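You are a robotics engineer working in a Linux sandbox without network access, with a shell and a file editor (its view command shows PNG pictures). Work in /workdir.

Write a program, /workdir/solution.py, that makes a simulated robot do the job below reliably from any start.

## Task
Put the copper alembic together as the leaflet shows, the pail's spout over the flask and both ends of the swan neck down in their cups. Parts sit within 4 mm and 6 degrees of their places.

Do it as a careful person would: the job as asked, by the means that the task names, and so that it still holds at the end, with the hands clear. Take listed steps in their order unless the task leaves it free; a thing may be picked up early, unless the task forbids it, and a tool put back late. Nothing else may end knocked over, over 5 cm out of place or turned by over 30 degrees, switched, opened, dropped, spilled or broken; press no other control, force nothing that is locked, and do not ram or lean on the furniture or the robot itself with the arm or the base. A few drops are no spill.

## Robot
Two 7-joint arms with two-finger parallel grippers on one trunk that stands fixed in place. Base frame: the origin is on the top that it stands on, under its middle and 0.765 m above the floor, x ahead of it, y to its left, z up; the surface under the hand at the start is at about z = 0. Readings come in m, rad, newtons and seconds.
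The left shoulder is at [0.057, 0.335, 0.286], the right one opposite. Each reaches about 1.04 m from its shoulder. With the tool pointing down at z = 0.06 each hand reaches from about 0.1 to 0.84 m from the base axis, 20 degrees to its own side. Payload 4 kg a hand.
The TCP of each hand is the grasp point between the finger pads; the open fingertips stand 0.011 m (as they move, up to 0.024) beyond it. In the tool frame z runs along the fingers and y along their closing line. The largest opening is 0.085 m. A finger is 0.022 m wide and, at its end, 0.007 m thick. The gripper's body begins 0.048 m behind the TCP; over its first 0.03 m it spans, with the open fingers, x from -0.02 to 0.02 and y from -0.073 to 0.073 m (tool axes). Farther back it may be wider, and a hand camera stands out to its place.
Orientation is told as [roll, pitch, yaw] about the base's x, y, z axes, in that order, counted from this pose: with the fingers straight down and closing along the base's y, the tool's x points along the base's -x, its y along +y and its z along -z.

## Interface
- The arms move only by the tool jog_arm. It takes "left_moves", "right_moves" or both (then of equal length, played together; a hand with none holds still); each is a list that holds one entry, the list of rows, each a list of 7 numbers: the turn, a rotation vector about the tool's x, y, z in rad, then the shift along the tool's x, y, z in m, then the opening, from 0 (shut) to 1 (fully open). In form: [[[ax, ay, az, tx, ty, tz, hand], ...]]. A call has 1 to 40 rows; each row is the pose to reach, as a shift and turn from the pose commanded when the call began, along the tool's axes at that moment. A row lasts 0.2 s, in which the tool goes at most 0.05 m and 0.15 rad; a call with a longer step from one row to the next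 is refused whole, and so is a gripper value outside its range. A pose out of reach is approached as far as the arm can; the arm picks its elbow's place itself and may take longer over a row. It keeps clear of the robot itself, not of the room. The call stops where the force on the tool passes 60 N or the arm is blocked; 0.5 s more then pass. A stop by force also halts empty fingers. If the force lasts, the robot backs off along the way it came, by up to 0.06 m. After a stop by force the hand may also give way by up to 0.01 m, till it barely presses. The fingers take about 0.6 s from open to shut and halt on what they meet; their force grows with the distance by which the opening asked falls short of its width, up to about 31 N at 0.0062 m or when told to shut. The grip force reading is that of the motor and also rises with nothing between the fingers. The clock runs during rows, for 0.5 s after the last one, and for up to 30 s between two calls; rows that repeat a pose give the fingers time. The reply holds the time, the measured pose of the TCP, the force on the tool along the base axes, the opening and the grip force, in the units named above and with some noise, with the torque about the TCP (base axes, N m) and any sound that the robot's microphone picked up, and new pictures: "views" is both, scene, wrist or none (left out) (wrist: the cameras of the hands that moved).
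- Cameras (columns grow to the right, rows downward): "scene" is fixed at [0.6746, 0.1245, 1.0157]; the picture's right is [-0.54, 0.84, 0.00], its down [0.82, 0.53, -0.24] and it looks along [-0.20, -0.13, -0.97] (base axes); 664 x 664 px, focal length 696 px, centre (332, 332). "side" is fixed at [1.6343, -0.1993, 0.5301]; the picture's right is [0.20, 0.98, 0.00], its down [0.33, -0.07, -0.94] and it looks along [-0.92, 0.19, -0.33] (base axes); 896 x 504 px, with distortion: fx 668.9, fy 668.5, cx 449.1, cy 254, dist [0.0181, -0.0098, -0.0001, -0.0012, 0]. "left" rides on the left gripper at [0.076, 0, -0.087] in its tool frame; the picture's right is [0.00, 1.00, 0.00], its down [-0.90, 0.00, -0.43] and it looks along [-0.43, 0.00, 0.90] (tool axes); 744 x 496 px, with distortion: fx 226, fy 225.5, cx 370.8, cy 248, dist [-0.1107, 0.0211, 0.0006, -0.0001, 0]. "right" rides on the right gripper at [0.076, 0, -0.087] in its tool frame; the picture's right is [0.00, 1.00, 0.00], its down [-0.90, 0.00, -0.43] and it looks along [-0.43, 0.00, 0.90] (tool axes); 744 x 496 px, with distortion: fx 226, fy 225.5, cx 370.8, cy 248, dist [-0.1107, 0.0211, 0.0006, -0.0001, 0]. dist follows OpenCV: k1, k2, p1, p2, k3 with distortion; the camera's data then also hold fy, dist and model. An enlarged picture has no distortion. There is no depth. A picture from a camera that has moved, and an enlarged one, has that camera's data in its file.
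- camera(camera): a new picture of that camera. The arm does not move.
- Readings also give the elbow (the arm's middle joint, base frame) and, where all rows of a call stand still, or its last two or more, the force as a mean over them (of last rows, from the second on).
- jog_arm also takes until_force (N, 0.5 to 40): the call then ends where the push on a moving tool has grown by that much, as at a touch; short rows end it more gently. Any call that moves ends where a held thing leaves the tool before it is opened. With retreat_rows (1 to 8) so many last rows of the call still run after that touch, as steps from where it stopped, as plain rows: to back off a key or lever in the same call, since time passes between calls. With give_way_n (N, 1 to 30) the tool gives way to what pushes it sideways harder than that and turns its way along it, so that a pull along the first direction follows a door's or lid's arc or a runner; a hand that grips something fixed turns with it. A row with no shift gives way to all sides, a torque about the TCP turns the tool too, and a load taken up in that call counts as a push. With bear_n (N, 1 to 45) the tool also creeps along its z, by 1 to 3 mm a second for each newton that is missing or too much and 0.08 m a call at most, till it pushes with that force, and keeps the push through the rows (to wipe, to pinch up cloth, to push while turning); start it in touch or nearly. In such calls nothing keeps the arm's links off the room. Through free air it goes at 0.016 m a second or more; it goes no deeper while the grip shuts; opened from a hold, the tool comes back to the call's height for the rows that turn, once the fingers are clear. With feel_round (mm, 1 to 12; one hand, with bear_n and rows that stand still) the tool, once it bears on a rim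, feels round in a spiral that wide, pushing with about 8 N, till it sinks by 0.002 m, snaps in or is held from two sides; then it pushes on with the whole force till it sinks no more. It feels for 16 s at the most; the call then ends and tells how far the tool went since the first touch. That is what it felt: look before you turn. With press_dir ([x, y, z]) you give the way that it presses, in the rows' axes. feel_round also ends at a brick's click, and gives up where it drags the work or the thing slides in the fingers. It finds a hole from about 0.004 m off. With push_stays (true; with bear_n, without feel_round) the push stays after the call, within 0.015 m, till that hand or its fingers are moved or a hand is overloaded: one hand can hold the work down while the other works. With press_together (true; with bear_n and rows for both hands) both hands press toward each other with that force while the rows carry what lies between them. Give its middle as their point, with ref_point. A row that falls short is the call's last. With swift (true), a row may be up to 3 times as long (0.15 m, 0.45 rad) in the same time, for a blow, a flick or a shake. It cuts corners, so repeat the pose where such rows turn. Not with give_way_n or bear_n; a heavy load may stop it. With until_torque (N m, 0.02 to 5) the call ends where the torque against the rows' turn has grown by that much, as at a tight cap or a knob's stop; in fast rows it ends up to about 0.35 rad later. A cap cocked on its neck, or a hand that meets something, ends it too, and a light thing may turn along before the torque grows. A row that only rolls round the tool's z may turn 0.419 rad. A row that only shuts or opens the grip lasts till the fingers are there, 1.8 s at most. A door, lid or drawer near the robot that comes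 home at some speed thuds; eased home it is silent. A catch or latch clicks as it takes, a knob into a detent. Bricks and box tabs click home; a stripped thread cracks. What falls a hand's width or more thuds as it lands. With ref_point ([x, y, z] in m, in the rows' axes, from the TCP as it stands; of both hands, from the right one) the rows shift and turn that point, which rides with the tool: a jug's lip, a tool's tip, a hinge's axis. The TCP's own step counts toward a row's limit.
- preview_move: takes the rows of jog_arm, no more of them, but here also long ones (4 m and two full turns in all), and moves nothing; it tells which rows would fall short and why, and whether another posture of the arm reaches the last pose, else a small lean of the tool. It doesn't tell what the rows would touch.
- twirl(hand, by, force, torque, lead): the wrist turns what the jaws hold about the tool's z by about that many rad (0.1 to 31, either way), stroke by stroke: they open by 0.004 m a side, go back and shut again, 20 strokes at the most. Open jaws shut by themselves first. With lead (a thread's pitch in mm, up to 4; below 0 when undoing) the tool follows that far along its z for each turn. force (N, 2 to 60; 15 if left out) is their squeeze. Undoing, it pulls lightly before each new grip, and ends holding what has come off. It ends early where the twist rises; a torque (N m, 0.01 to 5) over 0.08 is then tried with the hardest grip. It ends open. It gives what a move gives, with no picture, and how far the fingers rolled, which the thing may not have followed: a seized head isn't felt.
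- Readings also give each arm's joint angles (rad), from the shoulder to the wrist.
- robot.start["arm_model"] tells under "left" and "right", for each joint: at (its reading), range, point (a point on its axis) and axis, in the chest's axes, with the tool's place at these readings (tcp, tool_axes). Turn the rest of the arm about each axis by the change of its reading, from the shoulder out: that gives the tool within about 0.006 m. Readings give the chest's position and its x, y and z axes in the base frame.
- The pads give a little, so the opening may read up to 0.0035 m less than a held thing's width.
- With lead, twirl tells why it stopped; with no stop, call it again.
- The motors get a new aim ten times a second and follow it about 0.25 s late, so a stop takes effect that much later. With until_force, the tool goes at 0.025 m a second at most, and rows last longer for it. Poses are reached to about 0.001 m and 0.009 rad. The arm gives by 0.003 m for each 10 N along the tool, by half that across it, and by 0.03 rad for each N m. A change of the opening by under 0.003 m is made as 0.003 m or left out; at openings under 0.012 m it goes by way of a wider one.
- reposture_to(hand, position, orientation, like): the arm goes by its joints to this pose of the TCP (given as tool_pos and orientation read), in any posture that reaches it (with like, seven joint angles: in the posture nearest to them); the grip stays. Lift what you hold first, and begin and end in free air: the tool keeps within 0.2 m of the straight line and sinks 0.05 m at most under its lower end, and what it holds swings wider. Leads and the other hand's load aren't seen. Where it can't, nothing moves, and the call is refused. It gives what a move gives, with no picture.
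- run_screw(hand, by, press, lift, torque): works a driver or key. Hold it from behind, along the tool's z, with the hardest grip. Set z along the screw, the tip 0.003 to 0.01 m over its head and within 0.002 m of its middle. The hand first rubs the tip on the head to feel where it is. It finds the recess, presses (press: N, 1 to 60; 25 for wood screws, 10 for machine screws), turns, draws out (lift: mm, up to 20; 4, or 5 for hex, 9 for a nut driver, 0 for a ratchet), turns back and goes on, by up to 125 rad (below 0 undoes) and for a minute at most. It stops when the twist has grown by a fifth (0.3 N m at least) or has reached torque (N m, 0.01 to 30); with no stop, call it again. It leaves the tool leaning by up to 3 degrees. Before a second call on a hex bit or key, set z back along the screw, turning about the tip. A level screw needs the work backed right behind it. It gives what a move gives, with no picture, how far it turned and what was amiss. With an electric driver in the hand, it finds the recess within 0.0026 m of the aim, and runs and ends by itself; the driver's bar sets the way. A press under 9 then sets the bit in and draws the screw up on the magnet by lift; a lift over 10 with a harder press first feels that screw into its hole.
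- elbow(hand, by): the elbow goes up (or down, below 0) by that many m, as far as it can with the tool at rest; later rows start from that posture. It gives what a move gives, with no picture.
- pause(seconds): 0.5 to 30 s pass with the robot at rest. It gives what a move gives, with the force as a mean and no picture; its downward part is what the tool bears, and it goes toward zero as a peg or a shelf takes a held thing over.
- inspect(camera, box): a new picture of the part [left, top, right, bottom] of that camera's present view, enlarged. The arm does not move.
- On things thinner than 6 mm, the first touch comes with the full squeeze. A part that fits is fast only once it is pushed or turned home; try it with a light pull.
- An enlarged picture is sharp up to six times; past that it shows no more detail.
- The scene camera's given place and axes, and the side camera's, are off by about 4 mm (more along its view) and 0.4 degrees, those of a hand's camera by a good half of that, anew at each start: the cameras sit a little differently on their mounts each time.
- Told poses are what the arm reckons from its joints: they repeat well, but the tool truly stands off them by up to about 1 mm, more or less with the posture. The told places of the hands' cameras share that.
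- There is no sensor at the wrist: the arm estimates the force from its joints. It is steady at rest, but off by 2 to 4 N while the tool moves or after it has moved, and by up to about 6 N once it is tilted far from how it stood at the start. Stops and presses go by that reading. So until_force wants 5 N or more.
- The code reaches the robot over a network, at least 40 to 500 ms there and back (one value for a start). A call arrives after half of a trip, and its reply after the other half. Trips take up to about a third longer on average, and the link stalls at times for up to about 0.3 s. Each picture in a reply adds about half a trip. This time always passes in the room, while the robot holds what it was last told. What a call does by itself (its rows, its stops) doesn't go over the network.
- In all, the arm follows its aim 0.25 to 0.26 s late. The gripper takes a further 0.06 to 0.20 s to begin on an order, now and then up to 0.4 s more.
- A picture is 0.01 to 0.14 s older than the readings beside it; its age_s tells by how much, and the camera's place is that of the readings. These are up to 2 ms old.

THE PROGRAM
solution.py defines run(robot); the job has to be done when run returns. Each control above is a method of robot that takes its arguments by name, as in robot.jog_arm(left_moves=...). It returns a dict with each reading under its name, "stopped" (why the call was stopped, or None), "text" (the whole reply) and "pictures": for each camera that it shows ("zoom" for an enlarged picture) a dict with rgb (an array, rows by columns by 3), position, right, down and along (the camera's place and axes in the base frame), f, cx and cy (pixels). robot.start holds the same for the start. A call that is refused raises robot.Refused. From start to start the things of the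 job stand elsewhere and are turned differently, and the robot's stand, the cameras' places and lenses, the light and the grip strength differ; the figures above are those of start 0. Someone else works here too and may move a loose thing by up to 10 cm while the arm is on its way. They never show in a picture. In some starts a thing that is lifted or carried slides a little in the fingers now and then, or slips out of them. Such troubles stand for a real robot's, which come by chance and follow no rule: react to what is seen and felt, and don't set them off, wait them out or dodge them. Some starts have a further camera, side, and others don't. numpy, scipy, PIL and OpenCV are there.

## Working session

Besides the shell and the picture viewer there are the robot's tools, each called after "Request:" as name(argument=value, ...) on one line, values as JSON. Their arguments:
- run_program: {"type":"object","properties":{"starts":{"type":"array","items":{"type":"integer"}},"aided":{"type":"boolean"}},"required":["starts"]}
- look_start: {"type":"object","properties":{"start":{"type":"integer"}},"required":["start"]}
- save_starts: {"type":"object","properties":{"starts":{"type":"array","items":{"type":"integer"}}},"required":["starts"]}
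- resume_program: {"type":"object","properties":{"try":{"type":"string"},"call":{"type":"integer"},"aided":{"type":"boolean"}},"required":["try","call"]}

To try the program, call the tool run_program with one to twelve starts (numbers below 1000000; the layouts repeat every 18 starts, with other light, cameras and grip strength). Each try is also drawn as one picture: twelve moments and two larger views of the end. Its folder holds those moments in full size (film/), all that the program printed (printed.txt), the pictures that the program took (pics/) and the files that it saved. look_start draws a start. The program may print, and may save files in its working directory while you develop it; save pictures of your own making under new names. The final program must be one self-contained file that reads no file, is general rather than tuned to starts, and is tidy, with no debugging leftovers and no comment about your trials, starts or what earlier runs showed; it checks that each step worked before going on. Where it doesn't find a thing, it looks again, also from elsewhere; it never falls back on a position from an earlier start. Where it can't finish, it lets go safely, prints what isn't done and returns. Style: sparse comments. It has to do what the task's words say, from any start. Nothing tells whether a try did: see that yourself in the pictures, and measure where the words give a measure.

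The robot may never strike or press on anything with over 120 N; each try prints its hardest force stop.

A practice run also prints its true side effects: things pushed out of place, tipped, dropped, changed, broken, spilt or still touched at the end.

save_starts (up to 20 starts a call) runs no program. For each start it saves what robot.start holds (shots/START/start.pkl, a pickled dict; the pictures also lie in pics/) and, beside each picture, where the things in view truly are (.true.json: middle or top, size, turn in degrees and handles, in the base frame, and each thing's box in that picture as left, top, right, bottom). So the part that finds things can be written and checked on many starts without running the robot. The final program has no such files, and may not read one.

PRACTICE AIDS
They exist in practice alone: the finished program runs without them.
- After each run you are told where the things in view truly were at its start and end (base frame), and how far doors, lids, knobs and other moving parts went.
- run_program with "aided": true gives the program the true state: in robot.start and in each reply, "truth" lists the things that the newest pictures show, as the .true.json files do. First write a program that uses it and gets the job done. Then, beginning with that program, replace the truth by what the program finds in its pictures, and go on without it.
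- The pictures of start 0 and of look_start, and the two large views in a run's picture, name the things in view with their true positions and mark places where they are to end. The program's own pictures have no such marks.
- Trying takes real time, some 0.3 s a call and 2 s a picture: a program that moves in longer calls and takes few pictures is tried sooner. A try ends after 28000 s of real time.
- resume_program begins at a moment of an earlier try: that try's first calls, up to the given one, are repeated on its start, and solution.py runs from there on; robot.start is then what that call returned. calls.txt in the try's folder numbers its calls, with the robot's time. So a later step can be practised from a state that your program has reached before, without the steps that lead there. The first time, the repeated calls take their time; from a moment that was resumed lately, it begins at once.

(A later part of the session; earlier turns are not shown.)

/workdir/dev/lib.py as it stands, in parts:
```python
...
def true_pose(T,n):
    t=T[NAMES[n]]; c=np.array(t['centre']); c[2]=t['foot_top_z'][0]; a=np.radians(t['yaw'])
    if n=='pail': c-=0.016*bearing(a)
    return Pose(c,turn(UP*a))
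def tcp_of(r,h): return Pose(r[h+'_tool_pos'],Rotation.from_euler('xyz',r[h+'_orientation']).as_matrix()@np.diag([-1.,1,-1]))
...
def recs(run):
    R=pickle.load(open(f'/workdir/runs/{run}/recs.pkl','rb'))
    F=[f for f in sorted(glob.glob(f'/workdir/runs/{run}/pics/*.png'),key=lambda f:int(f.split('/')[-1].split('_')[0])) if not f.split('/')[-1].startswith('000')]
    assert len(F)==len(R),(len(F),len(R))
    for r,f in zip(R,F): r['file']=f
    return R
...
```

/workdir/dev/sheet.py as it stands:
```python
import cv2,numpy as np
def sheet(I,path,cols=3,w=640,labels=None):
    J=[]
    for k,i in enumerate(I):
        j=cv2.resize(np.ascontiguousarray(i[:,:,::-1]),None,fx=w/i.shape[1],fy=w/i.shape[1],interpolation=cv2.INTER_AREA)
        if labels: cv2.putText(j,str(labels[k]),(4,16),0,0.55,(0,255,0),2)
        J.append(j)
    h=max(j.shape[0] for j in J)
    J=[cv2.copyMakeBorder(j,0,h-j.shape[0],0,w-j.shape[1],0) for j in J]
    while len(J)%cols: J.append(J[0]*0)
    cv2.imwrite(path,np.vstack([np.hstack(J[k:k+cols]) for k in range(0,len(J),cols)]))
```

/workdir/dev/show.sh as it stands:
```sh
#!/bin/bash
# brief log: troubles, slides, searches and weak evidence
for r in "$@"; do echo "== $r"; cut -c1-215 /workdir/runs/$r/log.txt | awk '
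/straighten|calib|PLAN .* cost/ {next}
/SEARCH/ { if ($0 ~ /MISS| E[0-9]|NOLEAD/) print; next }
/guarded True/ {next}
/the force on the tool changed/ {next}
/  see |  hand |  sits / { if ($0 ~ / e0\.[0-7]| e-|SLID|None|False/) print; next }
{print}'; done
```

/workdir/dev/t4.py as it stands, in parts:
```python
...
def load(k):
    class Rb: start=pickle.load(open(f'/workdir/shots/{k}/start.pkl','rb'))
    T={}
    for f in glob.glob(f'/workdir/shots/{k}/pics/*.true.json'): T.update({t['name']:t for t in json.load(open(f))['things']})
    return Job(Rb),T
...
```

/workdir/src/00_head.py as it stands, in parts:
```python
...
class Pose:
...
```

Request:
run_program(starts=[13,36,37,38,39,40], aided=true)

```text
start 13: the program ran to its end; ended at 582 s after 249 calls; force stops 0; side effects: none; picture: runs/016_start13/film.png
truly, at the start (base frame, m): alembic stand middle [0.486, 0.072, 0.049], turned 135.0 degrees; spirit burner middle [0.867, -0.009, 0.028], turned 134.0 degrees; onion helmet middle [0.643, -0.057, 0.042], turned 134.0 degrees; iron brazier ring middle [0.787, 0.067, 0.037], turned 134.0 degrees; lavender column middle [0.703, -0.145, 0.038], turned 134.0 degrees; copper boiler middle [0.786, -0.073, 0.052], turned 134.0 degrees; swan neck middle [0.31, 0.247, 0.075], turned 134.0 degrees; brass sieve middle [0.719, 0.175, 0.015], turned -87.0 degrees; cooling coil middle [0.483, 0.339, 0.061], turned 145.0 degrees; cooling pail middle [0.419, 0.427, 0.046], turned -155.0 degrees; blue glass flask middle [0.325, 0.366, 0.036], turned -166.0 degrees; flower bunch middle [0.606, -0.35, 0.254], turned 45.0 degrees; teapot lid middle [0.711, -0.69, 0.146], turned 45.0 degrees; alembic part tray middle [0.379, 0.355, 0.043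], turned 134.0 degrees; flower jug middle [0.633, -0.352, 0.101], turned -5.0 degrees; teapot middle [0.715, -0.685, 0.074], turned 41.0 degrees
truly, at the end (base frame, m): alembic stand middle [0.486, 0.072, 0.049], turned 135.0 degrees; spirit burner middle [0.534, 0.024, 0.038], turned 74.0 degrees; onion helmet middle [0.536, 0.025, 0.229], turned 133.0 degrees; iron brazier ring middle [0.535, 0.025, 0.047], turned 136.0 degrees; lavender column middle [0.535, 0.026, 0.175], turned 179.0 degrees; copper boiler middle [0.534, 0.026, 0.111], turned -166.0 degrees; swan neck middle [0.495, 0.064, 0.251], turned 136.0 degrees; brass sieve middle [0.533, 0.026, 0.148], turned -87.0 degrees; cooling coil middle [0.455, 0.103, 0.147], turned 136.0 degrees; cooling pail middle [0.443, 0.115, 0.13], turned 136.0 degrees; blue glass flask middle [0.413, 0.143, 0.046], turned -136.0 degrees; flower bunch middle [0.606, -0.35, 0.254], turned 45.0 degrees; alembic part tray middle [0.379, 0.355, 0.043], turned 134.0 degrees; alembic leaflet middle [0.328, -0.061, 0.133], turned 134.0 degrees
The alembic is put together.

start 36: the program ran to its end; ended at 920 s after 358 calls; force stops 0; side effects: none; picture: runs/016_start36/film.png
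truly, at the start (base frame, m): alembic stand middle [0.459, -0.029, 0.049], turned 134.0 degrees; spirit burner middle [0.832, -0.115, 0.028], turned 134.0 degrees; onion helmet middle [0.608, -0.163, 0.042], turned 134.0 degrees; iron brazier ring middle [0.607, 0.017, 0.029], turned -163.0 degrees; lavender column middle [0.668, -0.251, 0.038], turned 134.0 degrees; copper boiler middle [0.75, -0.179, 0.052], turned 134.0 degrees; swan neck middle [0.274, 0.141, 0.075], turned 134.0 degrees; brass sieve middle [0.702, 0.076, 0.015], turned -84.0 degrees; cooling coil middle [0.338, 0.187, 0.061], turned 111.0 degrees; cooling pail middle [0.418, 0.312, 0.046], turned 152.0 degrees; blue glass flask middle [0.292, 0.291, 0.036], turned -31.0 degrees; alembic leaflet middle [0.279, -0.218, 0.133], turned 137.0 degrees; alembic part tray middle [0.344, 0.249, 0.043], turned 134.0 degrees; flower bunch middle [0.57, -0.456, 0.254], turned 45.0 degrees; flower jug middle [0.598, -0.458, 0.101], turned -5.0 degrees; alembic part tray middle [0.725, -0.148, 0.007], turned 134.0 degrees
truly, at the end (base frame, m): alembic stand middle [0.386, -0.081, 0.049], turned 132.0 degrees; spirit burner middle [0.431, -0.13, 0.038], turned 97.0 degrees; onion helmet middle [0.432, -0.133, 0.229], turned 132.0 degrees; iron brazier ring middle [0.432, -0.132, 0.047], turned -169.0 degrees; lavender column middle [0.433, -0.133, 0.175], turned 130.0 degrees; copper boiler middle [0.432, -0.132, 0.111], turned 145.0 degrees; swan neck middle [0.395, -0.091, 0.251], turned 131.0 degrees; brass sieve middle [0.432, -0.133, 0.148], turned -103.0 degrees; cooling coil middle [0.357, -0.048, 0.147], turned 135.0 degrees; cooling pail middle [0.346, -0.036, 0.13], turned 132.0 degrees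; blue glass flask middle [0.316, -0.006, 0.046], turned 56.0 degrees; alembic leaflet middle [0.279, -0.218, 0.133], turned 137.0 degrees; flower bunch middle [0.57, -0.456, 0.254], turned 45.0 degrees; alembic part tray middle [0.344, 0.249, 0.043], turned 134.0 degrees
truly, parts that move: giftbox right front ear turns from 90 (shut) to 0 (open) degrees: 0 at the start, 0 to 0 on the way, 0 at the end; giftbox right inner wall turns from 90 (shut) to 0 (open) degrees: 0 at the start, 0 to 0 on the way, 0 at the end
Setback: the right arm was stopped on its way.
Setback: the left arm was stopped on its way.
Setback: the pail does not sit right.
The alembic is put together.

start 37: the program ran to its end; ended at 525 s after 253 calls; force stops 0; side effects: none; picture: runs/016_start37/film.png
truly, at the start (base frame, m): alembic stand middle [0.49, -0.068, 0.049], turned 139.0 degrees; spirit burner middle [0.867, -0.15, 0.028], turned 134.0 degrees; onion helmet middle [0.643, -0.199, 0.042], turned 134.0 degrees; iron brazier ring middle [0.787, -0.074, 0.037], turned 134.0 degrees; lavender column middle [0.72, -0.298, 0.038], turned 71.0 degrees; copper boiler middle [0.786, -0.214, 0.052], turned 134.0 degrees; swan neck middle [0.31, 0.105, 0.075], turned 134.0 degrees; brass sieve middle [0.686, -0.016, 0.015], turned 9.0 degrees; cooling coil middle [0.299, 0.223, 0.061], turned -85.0 degrees; cooling pail middle [0.449, 0.303, 0.046], turned -45.0 degrees; blue glass flask middle [0.465, 0.202, 0.036], turned -150.0 degrees; alembic leaflet middle [0.292, -0.255, 0.133], turned 117.0 degrees; alembic part tray middle [0.379, 0.213, 0.043], turned 134.0 degrees; flower bunch middle [0.606, -0.491, 0.254], turned 45.0 degrees; flower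 jug middle [0.633, -0.493, 0.101], turned -5.0 degrees
truly, at the end (base frame, m): alembic stand middle [0.49, -0.068, 0.049], turned 139.0 degrees; spirit burner middle [0.542, -0.112, 0.038], turned 123.0 degrees; onion helmet middle [0.544, -0.111, 0.229], turned 137.0 degrees; iron brazier ring middle [0.542, -0.112, 0.047], turned 140.0 degrees; lavender column middle [0.544, -0.111, 0.175], turned 59.0 degrees; copper boiler middle [0.543, -0.111, 0.111], turned 138.0 degrees; swan neck middle [0.501, -0.077, 0.251], turned 142.0 degrees; brass sieve middle [0.543, -0.111, 0.148], turned 13.0 degrees; cooling coil middle [0.458, -0.041, 0.147], turned 140.0 degrees; cooling pail middle [0.445, -0.029, 0.13], turned 138.0 degrees; blue glass flask middle [0.413, -0.001, 0.046], turned -161.0 degrees; alembic leaflet middle [0.292, -0.255, 0.133], turned 117.0 degrees; flower bunch middle [0.606, -0.491, 0.254], turned 45.0 degrees; alembic part tray middle [0.379, 0.213, 0.043], turned 134.0 degrees
truly, parts that move: giftbox right front ear turns from 90 (shut) to 0 (open) degrees: 0 at the start, 0 to 0 on the way, 0 at the end; giftbox right inner wall turns from 90 (shut) to 0 (open) degrees: 0 at the start, 0 to 0 on the way, 0 at the end; giftbox right wall top turns from 90 (shut) to 0 (open) degrees: 0 at the start, 0 to 0 on the way, 0 at the end
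Setback: the brazier is not where it was.
The alembic is put together.

start 38: the program ran to its end; ended at 504 s after 238 calls; force stops 0; side effects: none; picture: runs/016_start38/film.png
truly, at the start (base frame, m): alembic stand middle [0.44, -0.042, 0.049], turned 135.0 degrees; spirit burner middle [0.749, -0.055, 0.028], turned -175.0 degrees; onion helmet middle [0.623, -0.156, 0.042], turned 133.0 degrees; iron brazier ring middle [0.707, 0.053, 0.029], turned -149.0 degrees; lavender column middle [0.682, -0.244, 0.038], turned 133.0 degrees; copper boiler middle [0.765, -0.174, 0.052], turned 133.0 degrees; swan neck middle [0.276, 0.139, 0.075], turned 134.0 degrees; brass sieve middle [0.591, -0.039, 0.015], turned 126.0 degrees; cooling coil middle [0.283, 0.308, 0.061], turned -32.0 degrees; cooling pail middle [0.454, 0.257, 0.046], turned 147.0 degrees; blue glass flask middle [0.358, 0.218, 0.036], turned 154.0 degrees; alembic leaflet middle [0.271, -0.212, 0.133], turned 139.0 degrees; alembic part tray middle [0.345, 0.247, 0.043], turned 134.0 degrees; flower bunch middle [0.57, -0.456, 0.254], turned 45.0 degrees; flower jug middle [0.598, -0.458, 0.101], turned -5.0 degrees; alembic part tray middle [0.74, -0.142, 0.007], turned 133.0 degrees
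truly, at the end (base frame, m): alembic stand middle [0.44, -0.042, 0.049], turned 135.0 degrees; spirit burner middle [0.488, -0.09, 0.038], turned -176.0 degrees; onion helmet middle [0.488, -0.089, 0.229], turned 133.0 degrees; iron brazier ring middle [0.488, -0.09, 0.047], turned -166.0 degrees; lavender column middle [0.487, -0.09, 0.175], turned 178.0 degrees; copper boiler middle [0.487, -0.09, 0.111], turned 147.0 degrees; swan neck middle [0.448, -0.05, 0.251], turned 136.0 degrees; brass sieve middle [0.487, -0.09, 0.148], turned 136.0 degrees; cooling coil middle [0.408, -0.012, 0.147], turned 139.0 degrees; cooling pail middle [0.397, 0.0, 0.13], turned 134.0 degrees; blue glass flask middle [0.367, 0.031, 0.046], turned 149.0 degrees; alembic leaflet middle [0.271, -0.212, 0.133], turned 139.0 degrees; flower bunch middle [0.57, -0.456, 0.254], turned 45.0 degrees; alembic part tray middle [0.345, 0.247, 0.043], turned 134.0 degrees
The alembic is put together.

start 39: the program ran to its end; ended at 611 s after 247 calls; force stops 0; side effects: none; picture: runs/016_start39/film.png
truly, at the start (base frame, m): alembic stand middle [0.44, -0.04, 0.049], turned 135.0 degrees; spirit burner middle [0.839, -0.104, 0.028], turned 135.0 degrees; onion helmet middle [0.616, -0.159, 0.042], turned 135.0 degrees; iron brazier ring middle [0.7, 0.096, 0.029], turned -83.0 degrees; lavender column middle [0.679, -0.244, 0.038], turned 135.0 degrees; copper boiler middle [0.759, -0.17, 0.052], turned 135.0 degrees; swan neck middle [0.274, 0.141, 0.075], turned 134.0 degrees; brass sieve middle [0.627, 0.0, 0.015], turned 14.0 degrees; cooling coil middle [0.346, 0.141, 0.061], turned 45.0 degrees; cooling pail middle [0.394, 0.279, 0.046],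 turned -45.0 degrees; blue glass flask middle [0.31, 0.329, 0.036], turned 115.0 degrees; alembic leaflet middle [0.296, -0.17, 0.133], turned 134.0 degrees; alembic part tray middle [0.344, 0.249, 0.043], turned 134.0 degrees; flower bunch middle [0.57, -0.456, 0.254], turned 45.0 degrees; flower jug middle [0.598, -0.458, 0.101], turned -5.0 degrees; alembic part tray middle [0.733, -0.14, 0.007], turned 135.0 degrees
truly, at the end (base frame, m): alembic stand middle [0.44, -0.04, 0.049], turned 135.0 degrees; spirit burner middle [0.489, -0.088, 0.038], turned 167.0 degrees; onion helmet middle [0.49, -0.087, 0.229], turned 136.0 degrees; iron brazier ring middle [0.489, -0.087, 0.047], turned -105.0 degrees; lavender column middle [0.49, -0.087, 0.175], turned 120.0 degrees; copper boiler middle [0.489, -0.087, 0.111], turned 136.0 degrees; swan neck middle [0.45, -0.049, 0.251], turned 135.0 degrees; brass sieve middle [0.489, -0.087, 0.148], turned -15.0 degrees; cooling coil middle [0.41, -0.009, 0.147], turned 137.0 degrees; cooling pail middle [0.398, 0.002, 0.13], turned 135.0 degrees; blue glass flask middle [0.368, 0.032, 0.046], turned -36.0 degrees; alembic leaflet middle [0.296, -0.17, 0.133], turned 134.0 degrees; flower bunch middle [0.57, -0.456, 0.254], turned 45.0 degrees; alembic part tray middle [0.344, 0.249, 0.043], turned 134.0 degrees
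truly, parts that move: giftbox right front ear turns from 90 (shut) to 0 (open) degrees: 0 at the start, 0 to 0 on the way, 0 at the end; giftbox right wall top turns from 90 (shut) to 0 (open) degrees: 0 at the start, 0 to 0 on the way, 0 at the end; giftbox right inner wall turns from 90 (shut) to 0 (open) degrees: 0 at the start, 0 to 0 on the way, 0 at the end
The alembic is put together.

start 40: the program ran to its end; ended at 750 s after 311 calls; force stops 0; side effects: none; picture: runs/016_start40/film.png
truly, at the start (base frame, m): alembic stand middle [0.526, -0.036, 0.049], turned 137.0 degrees; spirit burner middle [0.902, -0.115, 0.028], turned 134.0 degrees; onion helmet middle [0.678, -0.163, 0.042], turned 134.0 degrees; iron brazier ring middle [0.823, -0.039, 0.037], turned 134.0 degrees; lavender column middle [0.739, -0.251, 0.038], turned 134.0 degrees; copper boiler middle [0.821, -0.179, 0.052], turned 134.0 degrees; swan neck middle [0.349, 0.132, 0.075], turned 137.0 degrees; brass sieve middle [0.705, 0.037, 0.015], turned -88.0 degrees; cooling coil middle [0.378, 0.331, 0.061], turned -59.0 degrees; cooling pail middle [0.495, 0.212, 0.046], turned -141.0 degrees; blue glass flask middle [0.33, 0.246, 0.036], turned 29.0 degrees; alembic leaflet middle [0.337, -0.22, 0.133], turned 130.0 degrees; alembic part tray middle [0.413, 0.244, 0.043], turned 137.0 degrees; flower bunch middle [0.641, -0.456, 0.254], turned 45.0 degrees; flower jug middle [0.668, -0.458, 0.101], turned -5.0 degrees
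truly, at the end (base frame, m): alembic stand middle [0.526, -0.036, 0.049], turned 137.0 degrees; spirit burner middle [0.575, -0.081, 0.038], turned -164.0 degrees; onion helmet middle [0.578, -0.082, 0.229], turned 135.0 degrees; iron brazier ring middle [0.576, -0.082, 0.047], turned 78.0 degrees; lavender column middle [0.577, -0.083, 0.175], turned 136.0 degrees; copper boiler middle [0.576, -0.083, 0.111], turned 165.0 degrees; swan neck middle [0.536, -0.045, 0.251], turned 138.0 degrees; brass sieve middle [0.576, -0.084, 0.148], turned -80.0 degrees; cooling coil middle [0.494, -0.007, 0.147], turned 140.0 degrees; cooling pail middle [0.481, 0.004, 0.13], turned 139.0 degrees; blue glass flask middle [0.452, 0.035, 0.046], turned 32.0 degrees; alembic leaflet middle [0.337, -0.22, 0.133], turned 130.0 degrees; alembic part tray middle [0.413, 0.244, 0.043], turned 137.0 degrees; flower bunch middle [0.641, -0.456, 0.254], turned 45.0 degrees
Setback: the left arm was stopped on its way.
Setback: the left arm was stopped on its way.
The alembic is put together.
```

```bash
cd /workdir; dev/show.sh 016_start{13,36,37,38,39,40} | cut -c1-260
```

```text
== 016_start13
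[36 83s] SEARCH 1.0 burn 127|braz 170|boil 160|siev 142|colu 187|helm 154|flas 110|pail 187|coil 99 MISS|neck 138 cpu 17
[98 254s]   hand e1.51 s0.93 shift [ 0.6 -0.  -1.9] turn [0.1 0.2 0. ] w 56.4 SLID
[249 582s] END real 866 {'coil', 'neck', 'brazier', 'flask', 'boiler', 'burner', 'pail', 'helmet', 'column', 'sieve'} {'jog_arm': 609, 'reposture_to': 60, 'inspect': 77, 'camera': 10} cpu 63
== 016_start36
[42 132s]    MOVED alembic stand [0.459, -0.029, 0.049] 134.0 -> [0.386, -0.081, 0.049] 132.0 0
[49 144s]    !! jog_arm stopped in row 5 (right hand): the held thing left the tool; the commanded pose is now the measured one [] at [0.8248, -0.118, 0.0635] rows 36
[49 144s] TROUBLE in put : the right arm was stopped on its way
[51 149s]   guarded False err [ 0.5  0.3 24.8] F [-0.1 -1.4  0.5]
[112 326s]   see take brazier : brazier e0.77 s1.00 shift [ 0.1 -0.6 -0. ] vs truth [-0.8 -0.1 -0. ] yaw 180
[153 428s]    !! jog_arm stopped in row 17 (left hand): the held thing left the tool; the commanded pose is now the measured one [] at [0.5588, -0.003, 0.1521] rows 28
[153 428s] TROUBLE in put : the left arm was stopped on its way
[268 707s] TROUBLE in put : the pail does not sit right
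[358 920s] END real 1251 {'helmet', 'brazier', 'pail', 'column', 'flask', 'coil', 'sieve', 'burner', 'neck', 'boiler'} {'jog_arm': 865, 'reposture_to': 86, 'inspect': 105, 'camera': 19} cpu 127
== 016_start37
[38 75s] SEARCH 1.0 stan 154|tray 155|seco 120|leaf 148 E15 cpu 13
[60 148s]    MOVED iron brazier ring [0.787, -0.074, 0.037] 134.0 -> [0.741, -0.111, 0.037] 134.0 0
[61 148s]   see examine brazier : brazier e0.35 s1.00 shift [1.4 8.6 0. ] vs truth [48.7 44.9  0. ] yaw -118
[61 148s] TROUBLE in believe : the brazier is not where it was
[238 497s]    MOVED swan neck [0.31, 0.105, 0.075] 134.0 -> [0.309, 0.105, 0.075] 135.0 2
[241 503s]   hand e0.86 s0.91 shift [-2.1 -0.   0.6] turn [0.1 0.2 0.1] w 10.3 SLID
[253 525s] END real 775 {'neck', 'pail', 'helmet', 'sieve', 'burner', 'coil', 'column', 'boiler', 'flask', 'brazier'} {'jog_arm': 536, 'reposture_to': 48, 'inspect': 63, 'camera': 8} cpu 73
== 016_start38
[165 368s]   hand e1.19 s0.97 shift [-0.3 -0.   3.2] turn [0. 1. 0.] w 34.8 SLID
[207 445s]   hand e1.13 s0.98 shift [-0.2 -0.   1.3] turn [-0.1 -3.   0. ] w 19.5 SLID
[226 481s]   hand e0.92 s0.93 shift [-0.7  0.1  8.1] turn [-0.2 -0.7 -0.2] w 10.5 SLID
[238 504s] END real 781 {'pail', 'flask', 'helmet', 'column', 'brazier', 'coil', 'burner', 'boiler', 'neck', 'sieve'} {'jog_arm': 569, 'reposture_to': 47, 'inspect': 64, 'camera': 9} cpu 57
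== 016_start39
[235 586s]   hand e0.98 s0.91 shift [-2.4 -0.1  0.3] turn [ 0.1 -0.1  0.1] w 10.3 SLID
[247 611s] END real 877 {'brazier', 'burner', 'pail', 'sieve', 'neck', 'column', 'helmet', 'flask', 'boiler', 'coil'} {'jog_arm': 614, 'reposture_to': 71, 'inspect': 75, 'camera': 10} cpu 57
== 016_start40
[41 125s] PLAN burner none cpu 0.1
[41 125s] DETOUR boiler [579.8  98.2   0. ] cpu 0
[78 207s]   see take brazier : brazier e0.73 s1.00 shift [-1.4  0.2 -0. ] vs truth [-2.   0.5 -0. ] yaw -121
[107 272s]    !! jog_arm stopped in row 6 (left hand): the held thing left the tool; the commanded pose is now the measured one [] at [0.5776, 0.0965, 0.1184] rows 16
[107 272s] TROUBLE in put : the left arm was stopped on its way
[158 410s]    !! jog_arm stopped in row 15 (left hand): the held thing left the tool; the commanded pose is now the measured one ['heard: thud'] at [0.6363, -0.0201, 0.193] rows 26
[158 410s] TROUBLE in put : the left arm was stopped on its way
[299 723s]   hand e0.87 s0.91 shift [-1.5 -0.   0. ] turn [ 0. -0. -0.] w 10.4 SLID
[311 750s] END real 1048 {'burner', 'column', 'helmet', 'neck', 'coil', 'flask', 'sieve', 'brazier', 'boiler', 'pail'} {'jog_arm': 745, 'reposture_to': 69, 'inspect': 93, 'camera': 9} cpu 94
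```

View /workdir/runs/016_start36/film.png

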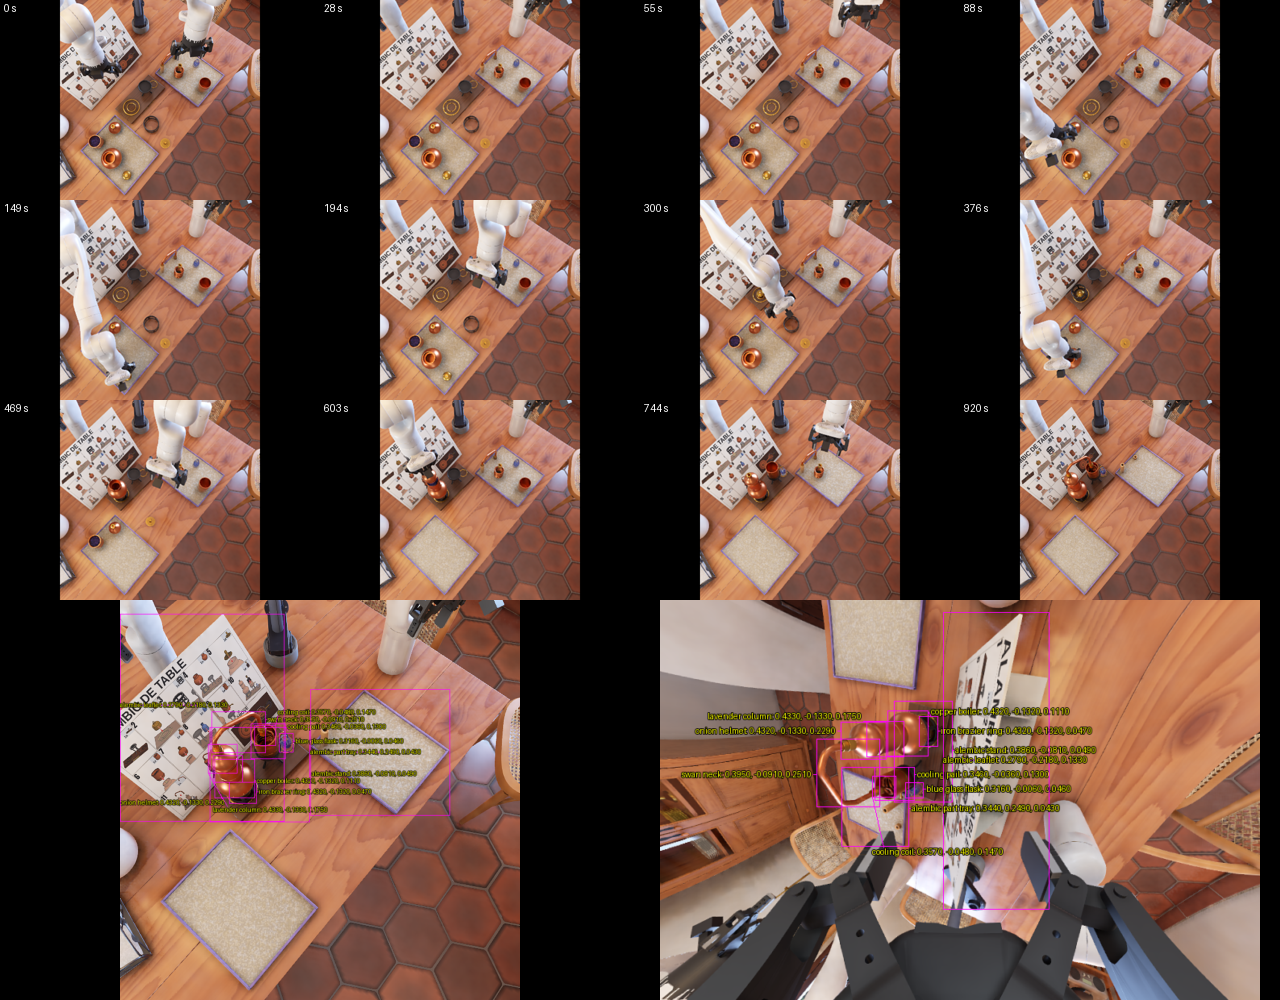

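```bash
cd /workdir && grep -v straighten runs/016_start36/log.txt | cut -c1-190 | sed -n '3,22p'; grep -B8 -A12 'pail does not sit' runs/016_start36/log.txt | grep -v straighten | cut -c1-170; sed -n '38,45p' runs/016_start36/calls.txt | cut -c1-150; grep -B3 -A3 MOVED runs/015_start11/log.txt | cut -c1-170 | head -12
```

```text
[38 88s] SEARCH 1.0 stan 149|tray 158|seco 133|leaf 206 cpu 14
[38 88s] SEARCH 1.0 burn 141|braz 168|boil 157|siev 132|colu 176|helm 143|flas 110|pail 171|coil 105|neck 119 cpu 17
[41 126s]   see examine stand : stand e1.05 s1.00 shift [ 1.4 -0.6 -0. ] vs truth [ 0.2  0.1 -0. ] yaw -0
[41 126s] PLAN burner right [ 825. -117.   40.] head 15->-1 tilt 20 cost 0.97 cpu 0.1
[42 132s]    MOVED alembic stand [0.459, -0.029, 0.049] 134.0 -> [0.386, -0.081, 0.049] 132.0 0
[43 132s]   see take burner : burner e1.33 s1.00 shift [ 1.   0.7 -0. ] vs truth [-0.2  0.1 -0. ] yaw -134
[45 138s]   guarded True err [ 0.6 -1.5  0.2] F [ 0.4 -1.6  0.4]
[46 138s]   see take burner : burner e1.45 s1.00 shift [-0.3  0.2  0. ] vs truth [-0.5  0.4  0. ] yaw -134
[49 144s]    !! jog_arm stopped in row 5 (right hand): the held thing left the tool; the commanded pose is now the measured one [] at [0.8248, -0.118, 0.0635] rows 36
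[49 144s] TROUBLE in put : the right arm was stopped on its way
[51 149s]    !! jog_arm stopped in row 12 (right hand): the force on the tool changed by as much as was asked; the commanded pose now lies on the row's line, as far along as the tool got [] 
[51 149s]   guarded False err [ 0.5  0.3 24.8] F [-0.1 -1.4  0.5]
[79 213s] SEARCH 1.0 stan 129|tray 167|seco 128|leaf 190 cpu 14
[79 213s] SEARCH 1.0 burn 119|braz 167|boil 153|siev 132|colu 175|helm 147|flas 118|pail 171|coil 106|neck 121 cpu 15
[82 251s]   see examine stand : stand e0.95 s1.00 shift [ 2.6 -1.4 -0. ] vs truth [ 1.   0.4 -0. ] yaw -0
[82 251s] PLAN burner right [ 829. -114.   40.] head 0->-33 tilt 20 cost 0.99 cpu 0.1
[84 259s]   see take burner : burner e1.33 s1.00 shift [ 0.9  0.5 -0. ] vs truth [-0.3 -0.2 -0. ] yaw -130
[86 264s]   guarded True err [-0.7  0.4 -1.9] F [-0.1 -2.  -0.1]
[87 264s]   see take burner : burner e1.51 s1.00 shift [-0.2  0.2  0. ] vs truth [-0.5  0.   0. ] yaw -130
[92 280s]   hand e1.27 s0.99 shift [ 0.2  0.2 -0.2] turn [-0.  -0.2 -0. ] w 39.6 
[253 680s]   guarded True err [ 0.1 -0.5  0.1] F [ 1.  -0.2  0. ]
[254 680s]   see take pail : pail e0.95 s1.00 shift [-0.4 -0.3 -0. ] vs truth [-0.9 -0.  -0. ] yaw -0
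[257 689s]   hand e1.30 s0.95 shift [1.  0.1 0.8] turn [-0.  -0.7 -0. ] w 57.2 
[257 689s]   see put pail : stand e1.04 s1.00 shift [ 0.7  0.3 -0. ] vs truth [-1.5  0.2 -0. ] yaw -0
[260 694s]   hand e1.43 s0.95 shift [ 0.1 -0.  -0.1] turn [0.1 0.1 0. ] w 57.2 
[262 698s]   guarded True err [-0.6 -0.3  1.1] F [0.2 1.3 3.4]
[266 703s]   sits pail True e1.38 s0.93 off [ 0.7 -0.4 -0.2] lean 0.7 vs truth [ 0.4  0.5 -0.2] yaw 5 [0.092, 0.167]
[268 707s]   see examine pail : pail e1.57 s1.00 shift [-0.8 -0.4 -0. ] vs truth [-1.1  0.5 -0. ] yaw -1
[268 707s] TROUBLE in put : the pail does not sit right
[270 711s]   sits pail True e1.33 s0.99 off [0.1 0.6 0.2] lean 0.4 vs truth [-0.2  1.5  0.2] yaw -1 [0.092, 0.167]
[272 716s]   see examine pail : pail e1.42 s1.00 shift [-0.7 -0.4 -0. ] vs truth [-1.   0.5 -0. ] yaw -1
[277 730s]   sits helmet True e1.40 s1.00 off [ 0.7 -0.1 -0.2] lean 0.1 vs truth [ 0.2  0.  -0.2] yaw -135 [0.195, 0.263]
[294 773s] SEARCH 1.0 coil 105|neck 124 cpu 13
[296 792s]   see examine pail : pail e1.60 s1.00 shift [ 1.1 -0.3  0. ] vs truth [ 0.   0.2 -0. ] yaw -0
[296 792s] PLAN pail right [356. -49. 166.] head 45->50 tilt -0 cost -0.00 cpu 0.2
38 88.8 s inspect
39 123.5 s jog_arm
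40 125.9 s reposture_to
41 126.3 s inspect
42 132.5 s jog_arm
43 132.8 s inspect
44 134.7 s jog_arm
45 138.3 s jog_arm
[55 162s]   see examine stand : stand e1.16 s1.00 shift [ 0.4 -0.6 -0. ] vs truth [ 0.8  0.1 -0. ] yaw 1
[55 162s] PLAN burner left [703. 141.  32.] head -30->-29 tilt 0 cost 0.09 cpu 0.3
[57 167s]   see take burner : burner e1.42 s1.00 shift [-0.3  0.3  0. ] vs truth [-0.2  0.3 -0. ] yaw 158
[59 173s]    MOVED spirit burner [0.703, 0.141, 0.02] -158.0 -> [0.611, 0.137, 0.02] -142.0 0
[59 173s]   guarded True err [-0.  -0.3  0.1] F [-0.9  0.5  0.2]
[60 173s]   see take burner : burner e0.07 s1.00 shift [ 4.8  1.7 -0. ] vs truth [96.6  6.  -0. ] yaw 142
[60 173s] TROUBLE in believe : the burner is not where it was
```

```bash
cd /workdir/dev && cat > p1.py <<'E'
from lib import *
import os
for run in sorted(os.listdir('/workdir/runs')):
    if run[:3] not in('016',): continue
    R=recs(run); print(run)
    for r in R:
        if 'pail' in r['tag']:
            T=r['truth']; st=r['state']; th={n:Pose(*p) for n,p in st['things'].items()}
            p=th['pail'] if 'pail' in th else tcp_of(r['r'],r['cam'])@Pose(*st['held'][1:])
            tp,tf=true_pose(T,'pail'),true_pose(T,'flask')
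            print('  ',r['call'],r['tag'],'true',T['cooling pail']['yaw'],'bel %.1f'%np.degrees(p.yaw),'| stand',T['alembic stand']['yaw'],'bel %.1f'%np.degrees(th['stand'].yaw),'| to flask %.1f bel %.1f'%(np.degrees(np.arctan2(*(tf.p-tp.p)[1::-1])),np.degrees(np.arctan2(*(th['flask'].p-p.p)[1::-1]))))
E
python p1.py | head -40
```

```text
016_start13
   189 examine pail true -155.0 bel 0.0 | stand 135.0 bel 135.2 | to flask -94.0 bel -94.0
   191 take pail true -155.0 bel -155.2 | stand 135.0 bel 135.2 | to flask -94.0 bel -93.9
   194 take pail true -155.0 bel -155.2 | stand 135.0 bel 135.2 | to flask -94.0 bel -94.0
   198 put pail true 135.0 bel 135.1 | stand 135.0 bel 135.2 | to flask -134.1 bel -135.4
   201 put pail true 135.0 bel 135.1 | stand 135.0 bel 135.2 | to flask 136.4 bel 134.8
   207 sits pail true 136.0 bel 135.2 | stand 135.0 bel 135.2 | to flask 136.7 bel 134.9
   209 examine pail true 136.0 bel 135.2 | stand 135.0 bel 135.2 | to flask 136.7 bel 134.9
016_start36
   249 examine pail true 152.0 bel 0.0 | stand 132.0 bel 131.5 | to flask -110.5 bel -110.5
   251 take pail true 152.0 bel 151.6 | stand 132.0 bel 131.5 | to flask -110.5 bel -110.5
   254 take pail true 152.0 bel 151.6 | stand 132.0 bel 131.5 | to flask -110.5 bel -110.5
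   257 put pail true 127.0 bel 131.3 | stand 132.0 bel 131.5 | to flask 48.1 bel 44.3
   260 put pail true 127.0 bel 131.1 | stand 132.0 bel 131.5 | to flask 132.1 bel 131.2
   266 sits pail true 127.0 bel 131.5 | stand 132.0 bel 131.5 | to flask 132.8 bel 132.3
   268 examine pail true 127.0 bel 131.5 | stand 132.0 bel 131.5 | to flask 132.8 bel 132.3
   270 sits pail true 127.0 bel 126.1 | stand 132.0 bel 131.5 | to flask 132.8 bel 131.4
   272 examine pail true 127.0 bel 126.3 | stand 132.0 bel 131.5 | to flask 132.8 bel 132.3
   296 examine pail true 127.0 bel 126.1 | stand 132.0 bel 131.5 | to flask 132.8 bel 131.5
   298 take pail true 127.0 bel 126.6 | stand 132.0 bel 131.5 | to flask 132.8 bel 132.0
   301 take pail true 127.0 bel 126.7 | stand 132.0 bel 131.5 | to flask 132.8 bel 132.1
   304 put pail true 132.0 bel 131.3 | stand 132.0 bel 131.5 | to flask 95.9 bel 95.5
   307 put pail true 132.0 bel 131.3 | stand 132.0 bel 131.5 | to flask 133.5 bel 132.5
   313 sits pail true 132.0 bel 131.5 | stand 132.0 bel 131.5 | to flask 134.2 bel 132.4
   315 examine pail true 132.0 bel 131.3 | stand 132.0 bel 131.5 | to flask 134.2 bel 132.4
016_start37
   189 examine pail true -45.0 bel -0.0 | stand 139.0 bel 139.0 | to flask -94.5 bel -94.6
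   191 take pail true -45.0 bel -44.5 | stand 139.0 bel 139.0 | to flask -94.5 bel -94.3
   194 take pail true -45.0 bel -43.9 | stand 139.0 bel 139.0 | to flask -94.5 bel -94.3
   199 put pail true 138.0 bel 139.1 | stand 139.0 bel 139.0 | to flask -169.8 bel -169.2
   202 put pail true 138.0 bel 139.0 | stand 139.0 bel 139.0 | to flask 140.0 bel 138.6
   208 sits pail true 138.0 bel 139.0 | stand 139.0 bel 139.0 | to flask 139.2 bel 138.2
   210 examine pail true 138.0 bel 138.2 | stand 139.0 bel 139.0 | to flask 139.2 bel 138.2
016_start38
   176 examine pail true 147.0 bel 0.0 | stand 135.0 bel 134.3 | to flask -114.8 bel -114.5
   178 take pail true 147.0 bel 146.9 | stand 135.0 bel 134.3 | to flask -114.8 bel -114.5
   181 take pail true 147.0 bel 146.9 | stand 135.0 bel 134.3 | to flask -114.8 bel -114.5
   184 put pail true 134.0 bel 134.5 | stand 135.0 bel 134.3 | to flask 44.1 bel 41.0
   187 put pail true 134.0 bel 134.5 | stand 135.0 bel 134.3 | to flask 135.4 bel 135.4
   193 sits pail true 134.0 bel 134.3 | stand 135.0 bel 134.3 | to flask 134.7 bel 134.8
```

```bash
cd /workdir && rm -rf dev/src_016 && cp -r src dev/src_016 && cat dev/t4.py && cat dev/f1.py | head -30 && python - <<'E'
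import pickle
R=pickle.load(open('/workdir/runs/016_start36/recs.pkl','rb'))
print(R[-1]['truth']['swan neck'],R[-1]['truth']['cooling pail'])
E
python -c "
import json,glob
f=sorted(glob.glob('/workdir/shots/0/*.true.json')+glob.glob('/workdir/shots/0/pics/*.true.json'));print(f)
for x in f:
  d=json.load(open(x)); d=d if isinstance(d,list) else d.get('things',d)
  print([(t['name'],t.get('centre')) for t in d if not any(k in t['name'] for k in ('copper','cooling','brass','onion','swan','flask','burner','brazier','column'))])
" | cut -c1-900
```

```text
from lib import *
import time
def load(k):
    class Rb: start=pickle.load(open(f'/workdir/shots/{k}/start.pkl','rb'))
    T={}
    for f in glob.glob(f'/workdir/shots/{k}/pics/*.true.json'): T.update({t['name']:t for t in json.load(open(f))['things']})
    return Job(Rb),T
if __name__=='__main__':
  from f1 import RUNS,data
  try: F=pickle.load(open('/workdir/dev/furn.pkl','rb'))
  except FileNotFoundError: F={}
  for run in RUNS[int(sys.argv[1]):int(sys.argv[2])]:
    zooms,wide,T,R=data(run); k=int(run[-2:])%18; j,_=load(0); tb=j.table; t=time.time()
    wides=wide[1:]+[view_of(r) for r in R if r['tag']=='survey' and r['pic']['kind']!='zoom']
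    tb.search(FURNITURE,Relief(wides,*AREA,5*MM),0.75)
    miss=[n for n in FURNITURE if n not in tb.things]
    pickle.dump({n:(p.p,p.R) for n,p in tb.things.items()},open(f'/workdir/dev/furn{k}.pkl','wb'))
    tb.things.update({n:true_pose(T,n) for n in PARTS}); tb.things['rack']=tb.things['neck']; tb.flowers=np.array(T['flower bunch']['centre'][:2]); out=[]
    for n in PARTS:
        p=tb.plan(j.arms,n,tb.seat(n),PARTS[n].ways)
        if p is None:
            try:
                q,spot=tb.detour(j.arms,n); out.append(f'DETOUR {q.name} {np.round(spot.p*1e3)} {q.cost:.1f}'); tb.things[q.name]=spot; p=tb.plan(j.arms,n,tb.seat(n),PARTS[n].ways)
            except Trouble as e: out.append(n+' NONE')
        if p: out.append(f"{n[:3]} {p.arm.side[0]}{np.degrees(np.arcsin(p.tool(tb.things[n]).R[2,0])):.0f} {p.cost:.1f}")
        tb.things[n]=tb.seat(n); tb.seated.add(n)
    print(k,miss,'|'.join(out),'%.0f'%(time.time()-t),flush=True)
from lib import *
import time
RUNS=[f'011_start{k}' for k in (18,21,22,23,24,25)]+[f'012_start{k}' for k in (19,20,*range(26,36))]
def data(run):
    R=recs(run); T=R[-1]['truth']
    zooms=[view_of(r) for r in R if r['tag']=='survey' and r['pic']['kind']=='zoom']
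    wide=[view_of(r) for r in R if r['tag']=='flowers']
    return zooms,wide,T,R
if __name__=='__main__':
  for run in RUNS[int(sys.argv[1]):int(sys.argv[2])]:
    zooms,wide,T,R=data(run); t=time.time()
    rel=Relief(zooms,(0.15,-0.42),(1.02,0.6),2*MM); out=[]
    for n in list(PARTS)+['stand']:
        tp=true_pose(T,n)
        if n=='stand': pieces=[INNER_RING,OUTER_RING]; st=[Pose()]; tp=Pose(tp.out([-0.068,0,0])+[0.068,0,0])
        elif n=='neck': pieces=SHAPES[n]; st=[Pose(0.012*UP,turn(a*UP)) for a in np.radians(range(0,360,3))]
        else: pieces=[p for p in SHAPES[n] if isinstance(p,Turned)]; st=[Pose(),Pose(0.008*UP)]
        if n=='coil': pieces=SHAPES[n][:2]
        C=rel.candidates(pieces,st,30)
        hit=[i for i,(s,p) in enumerate(C) if np.linalg.norm((p.p-tp.p)[:2])<7*MM]
        TP=[true_pose(T,m).p for m in PARTS if m!='neck']+[true_pose(T,'stand').out([x,0,0]) for x in (-0.068,0.044,0.102)]
        if n!='stand': C=[c for i,c in enumerate(C) if i in hit or min(np.linalg.norm((c[1].p-q)[:2]) for q in TP)>0.035]
        hit=[i for i,(s,p) in enumerate(C) if np.linalg.norm((p.p-tp.p)[:2])<7*MM]
        other=max([s for i,(s,p) in enumerate(C) if i not in hit]+[0])
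        out.append(f'{n[:4]} '+(f'#{hit[0]} {C[hit[0]][0]:.2f}/{other:.2f}' if hit else 'MISS'))
    print(run[-2:],' | '.join(out),'%.0fs'%(time.time()-t))
{'name': 'swan neck', 'centre': [0.395, -0.091, 0.251], 'size': [0.128, 0.016, 0.125], 'yaw': 131.0, 'tilt': 0, 'foot_top_z': [0.189, 0.314]} {'name': 'cooling pail', 'centre': [0.346, -0.036, 0.13], 'size': [0.09, 0.058, 0.075], 'yaw': 132.0, 'tilt': 0, 'foot_top_z': [0.092, 0.167]}
['/workdir/shots/0/pics/000_left.true.json', '/workdir/shots/0/pics/000_right.true.json', '/workdir/shots/0/pics/000_scene.true.json', '/workdir/shots/0/pics/000_side.true.json']
[('alembic stand', [0.459, -0.029, 0.049]), ('alembic leaflet', [0.279, -0.218, 0.133]), ('flower bunch', [0.57, -0.456, 0.254]), ('alembic part tray', [0.344, 0.249, 0.043]), ('flower jug', [0.598, -0.458, 0.101])]
[('alembic stand', [0.459, -0.029, 0.049]), ('alembic leaflet', [0.279, -0.218, 0.133]), ('flower bunch', [0.57, -0.456, 0.254]), ('alembic part tray', [0.344, 0.249, 0.043]), ('flower jug', [0.598, -0.458, 0.101])]
[('alembic stand', [0.459, -0.029, 0.049]), ('alembic leaflet', [0.279, -0.218, 0.133]), ('flower bunch', [0.57, -0.456, 0.254]), ('alembic part tray', [0.344, 0.249, 0.043]), ('flower jug', [0.598, -0.458, 0.101])]
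[('alembic stand', [0.459, -0.029, 0.049]), ('alembic leaflet', [0.279, -0.218, 0.133]), ('flower bunch', [0.57, -0.456, 0.254]), ('alembic part tray', [0.344, 0.249, 0.043]), ('flower jug', [0.598, -0.458, 0.101])]
```

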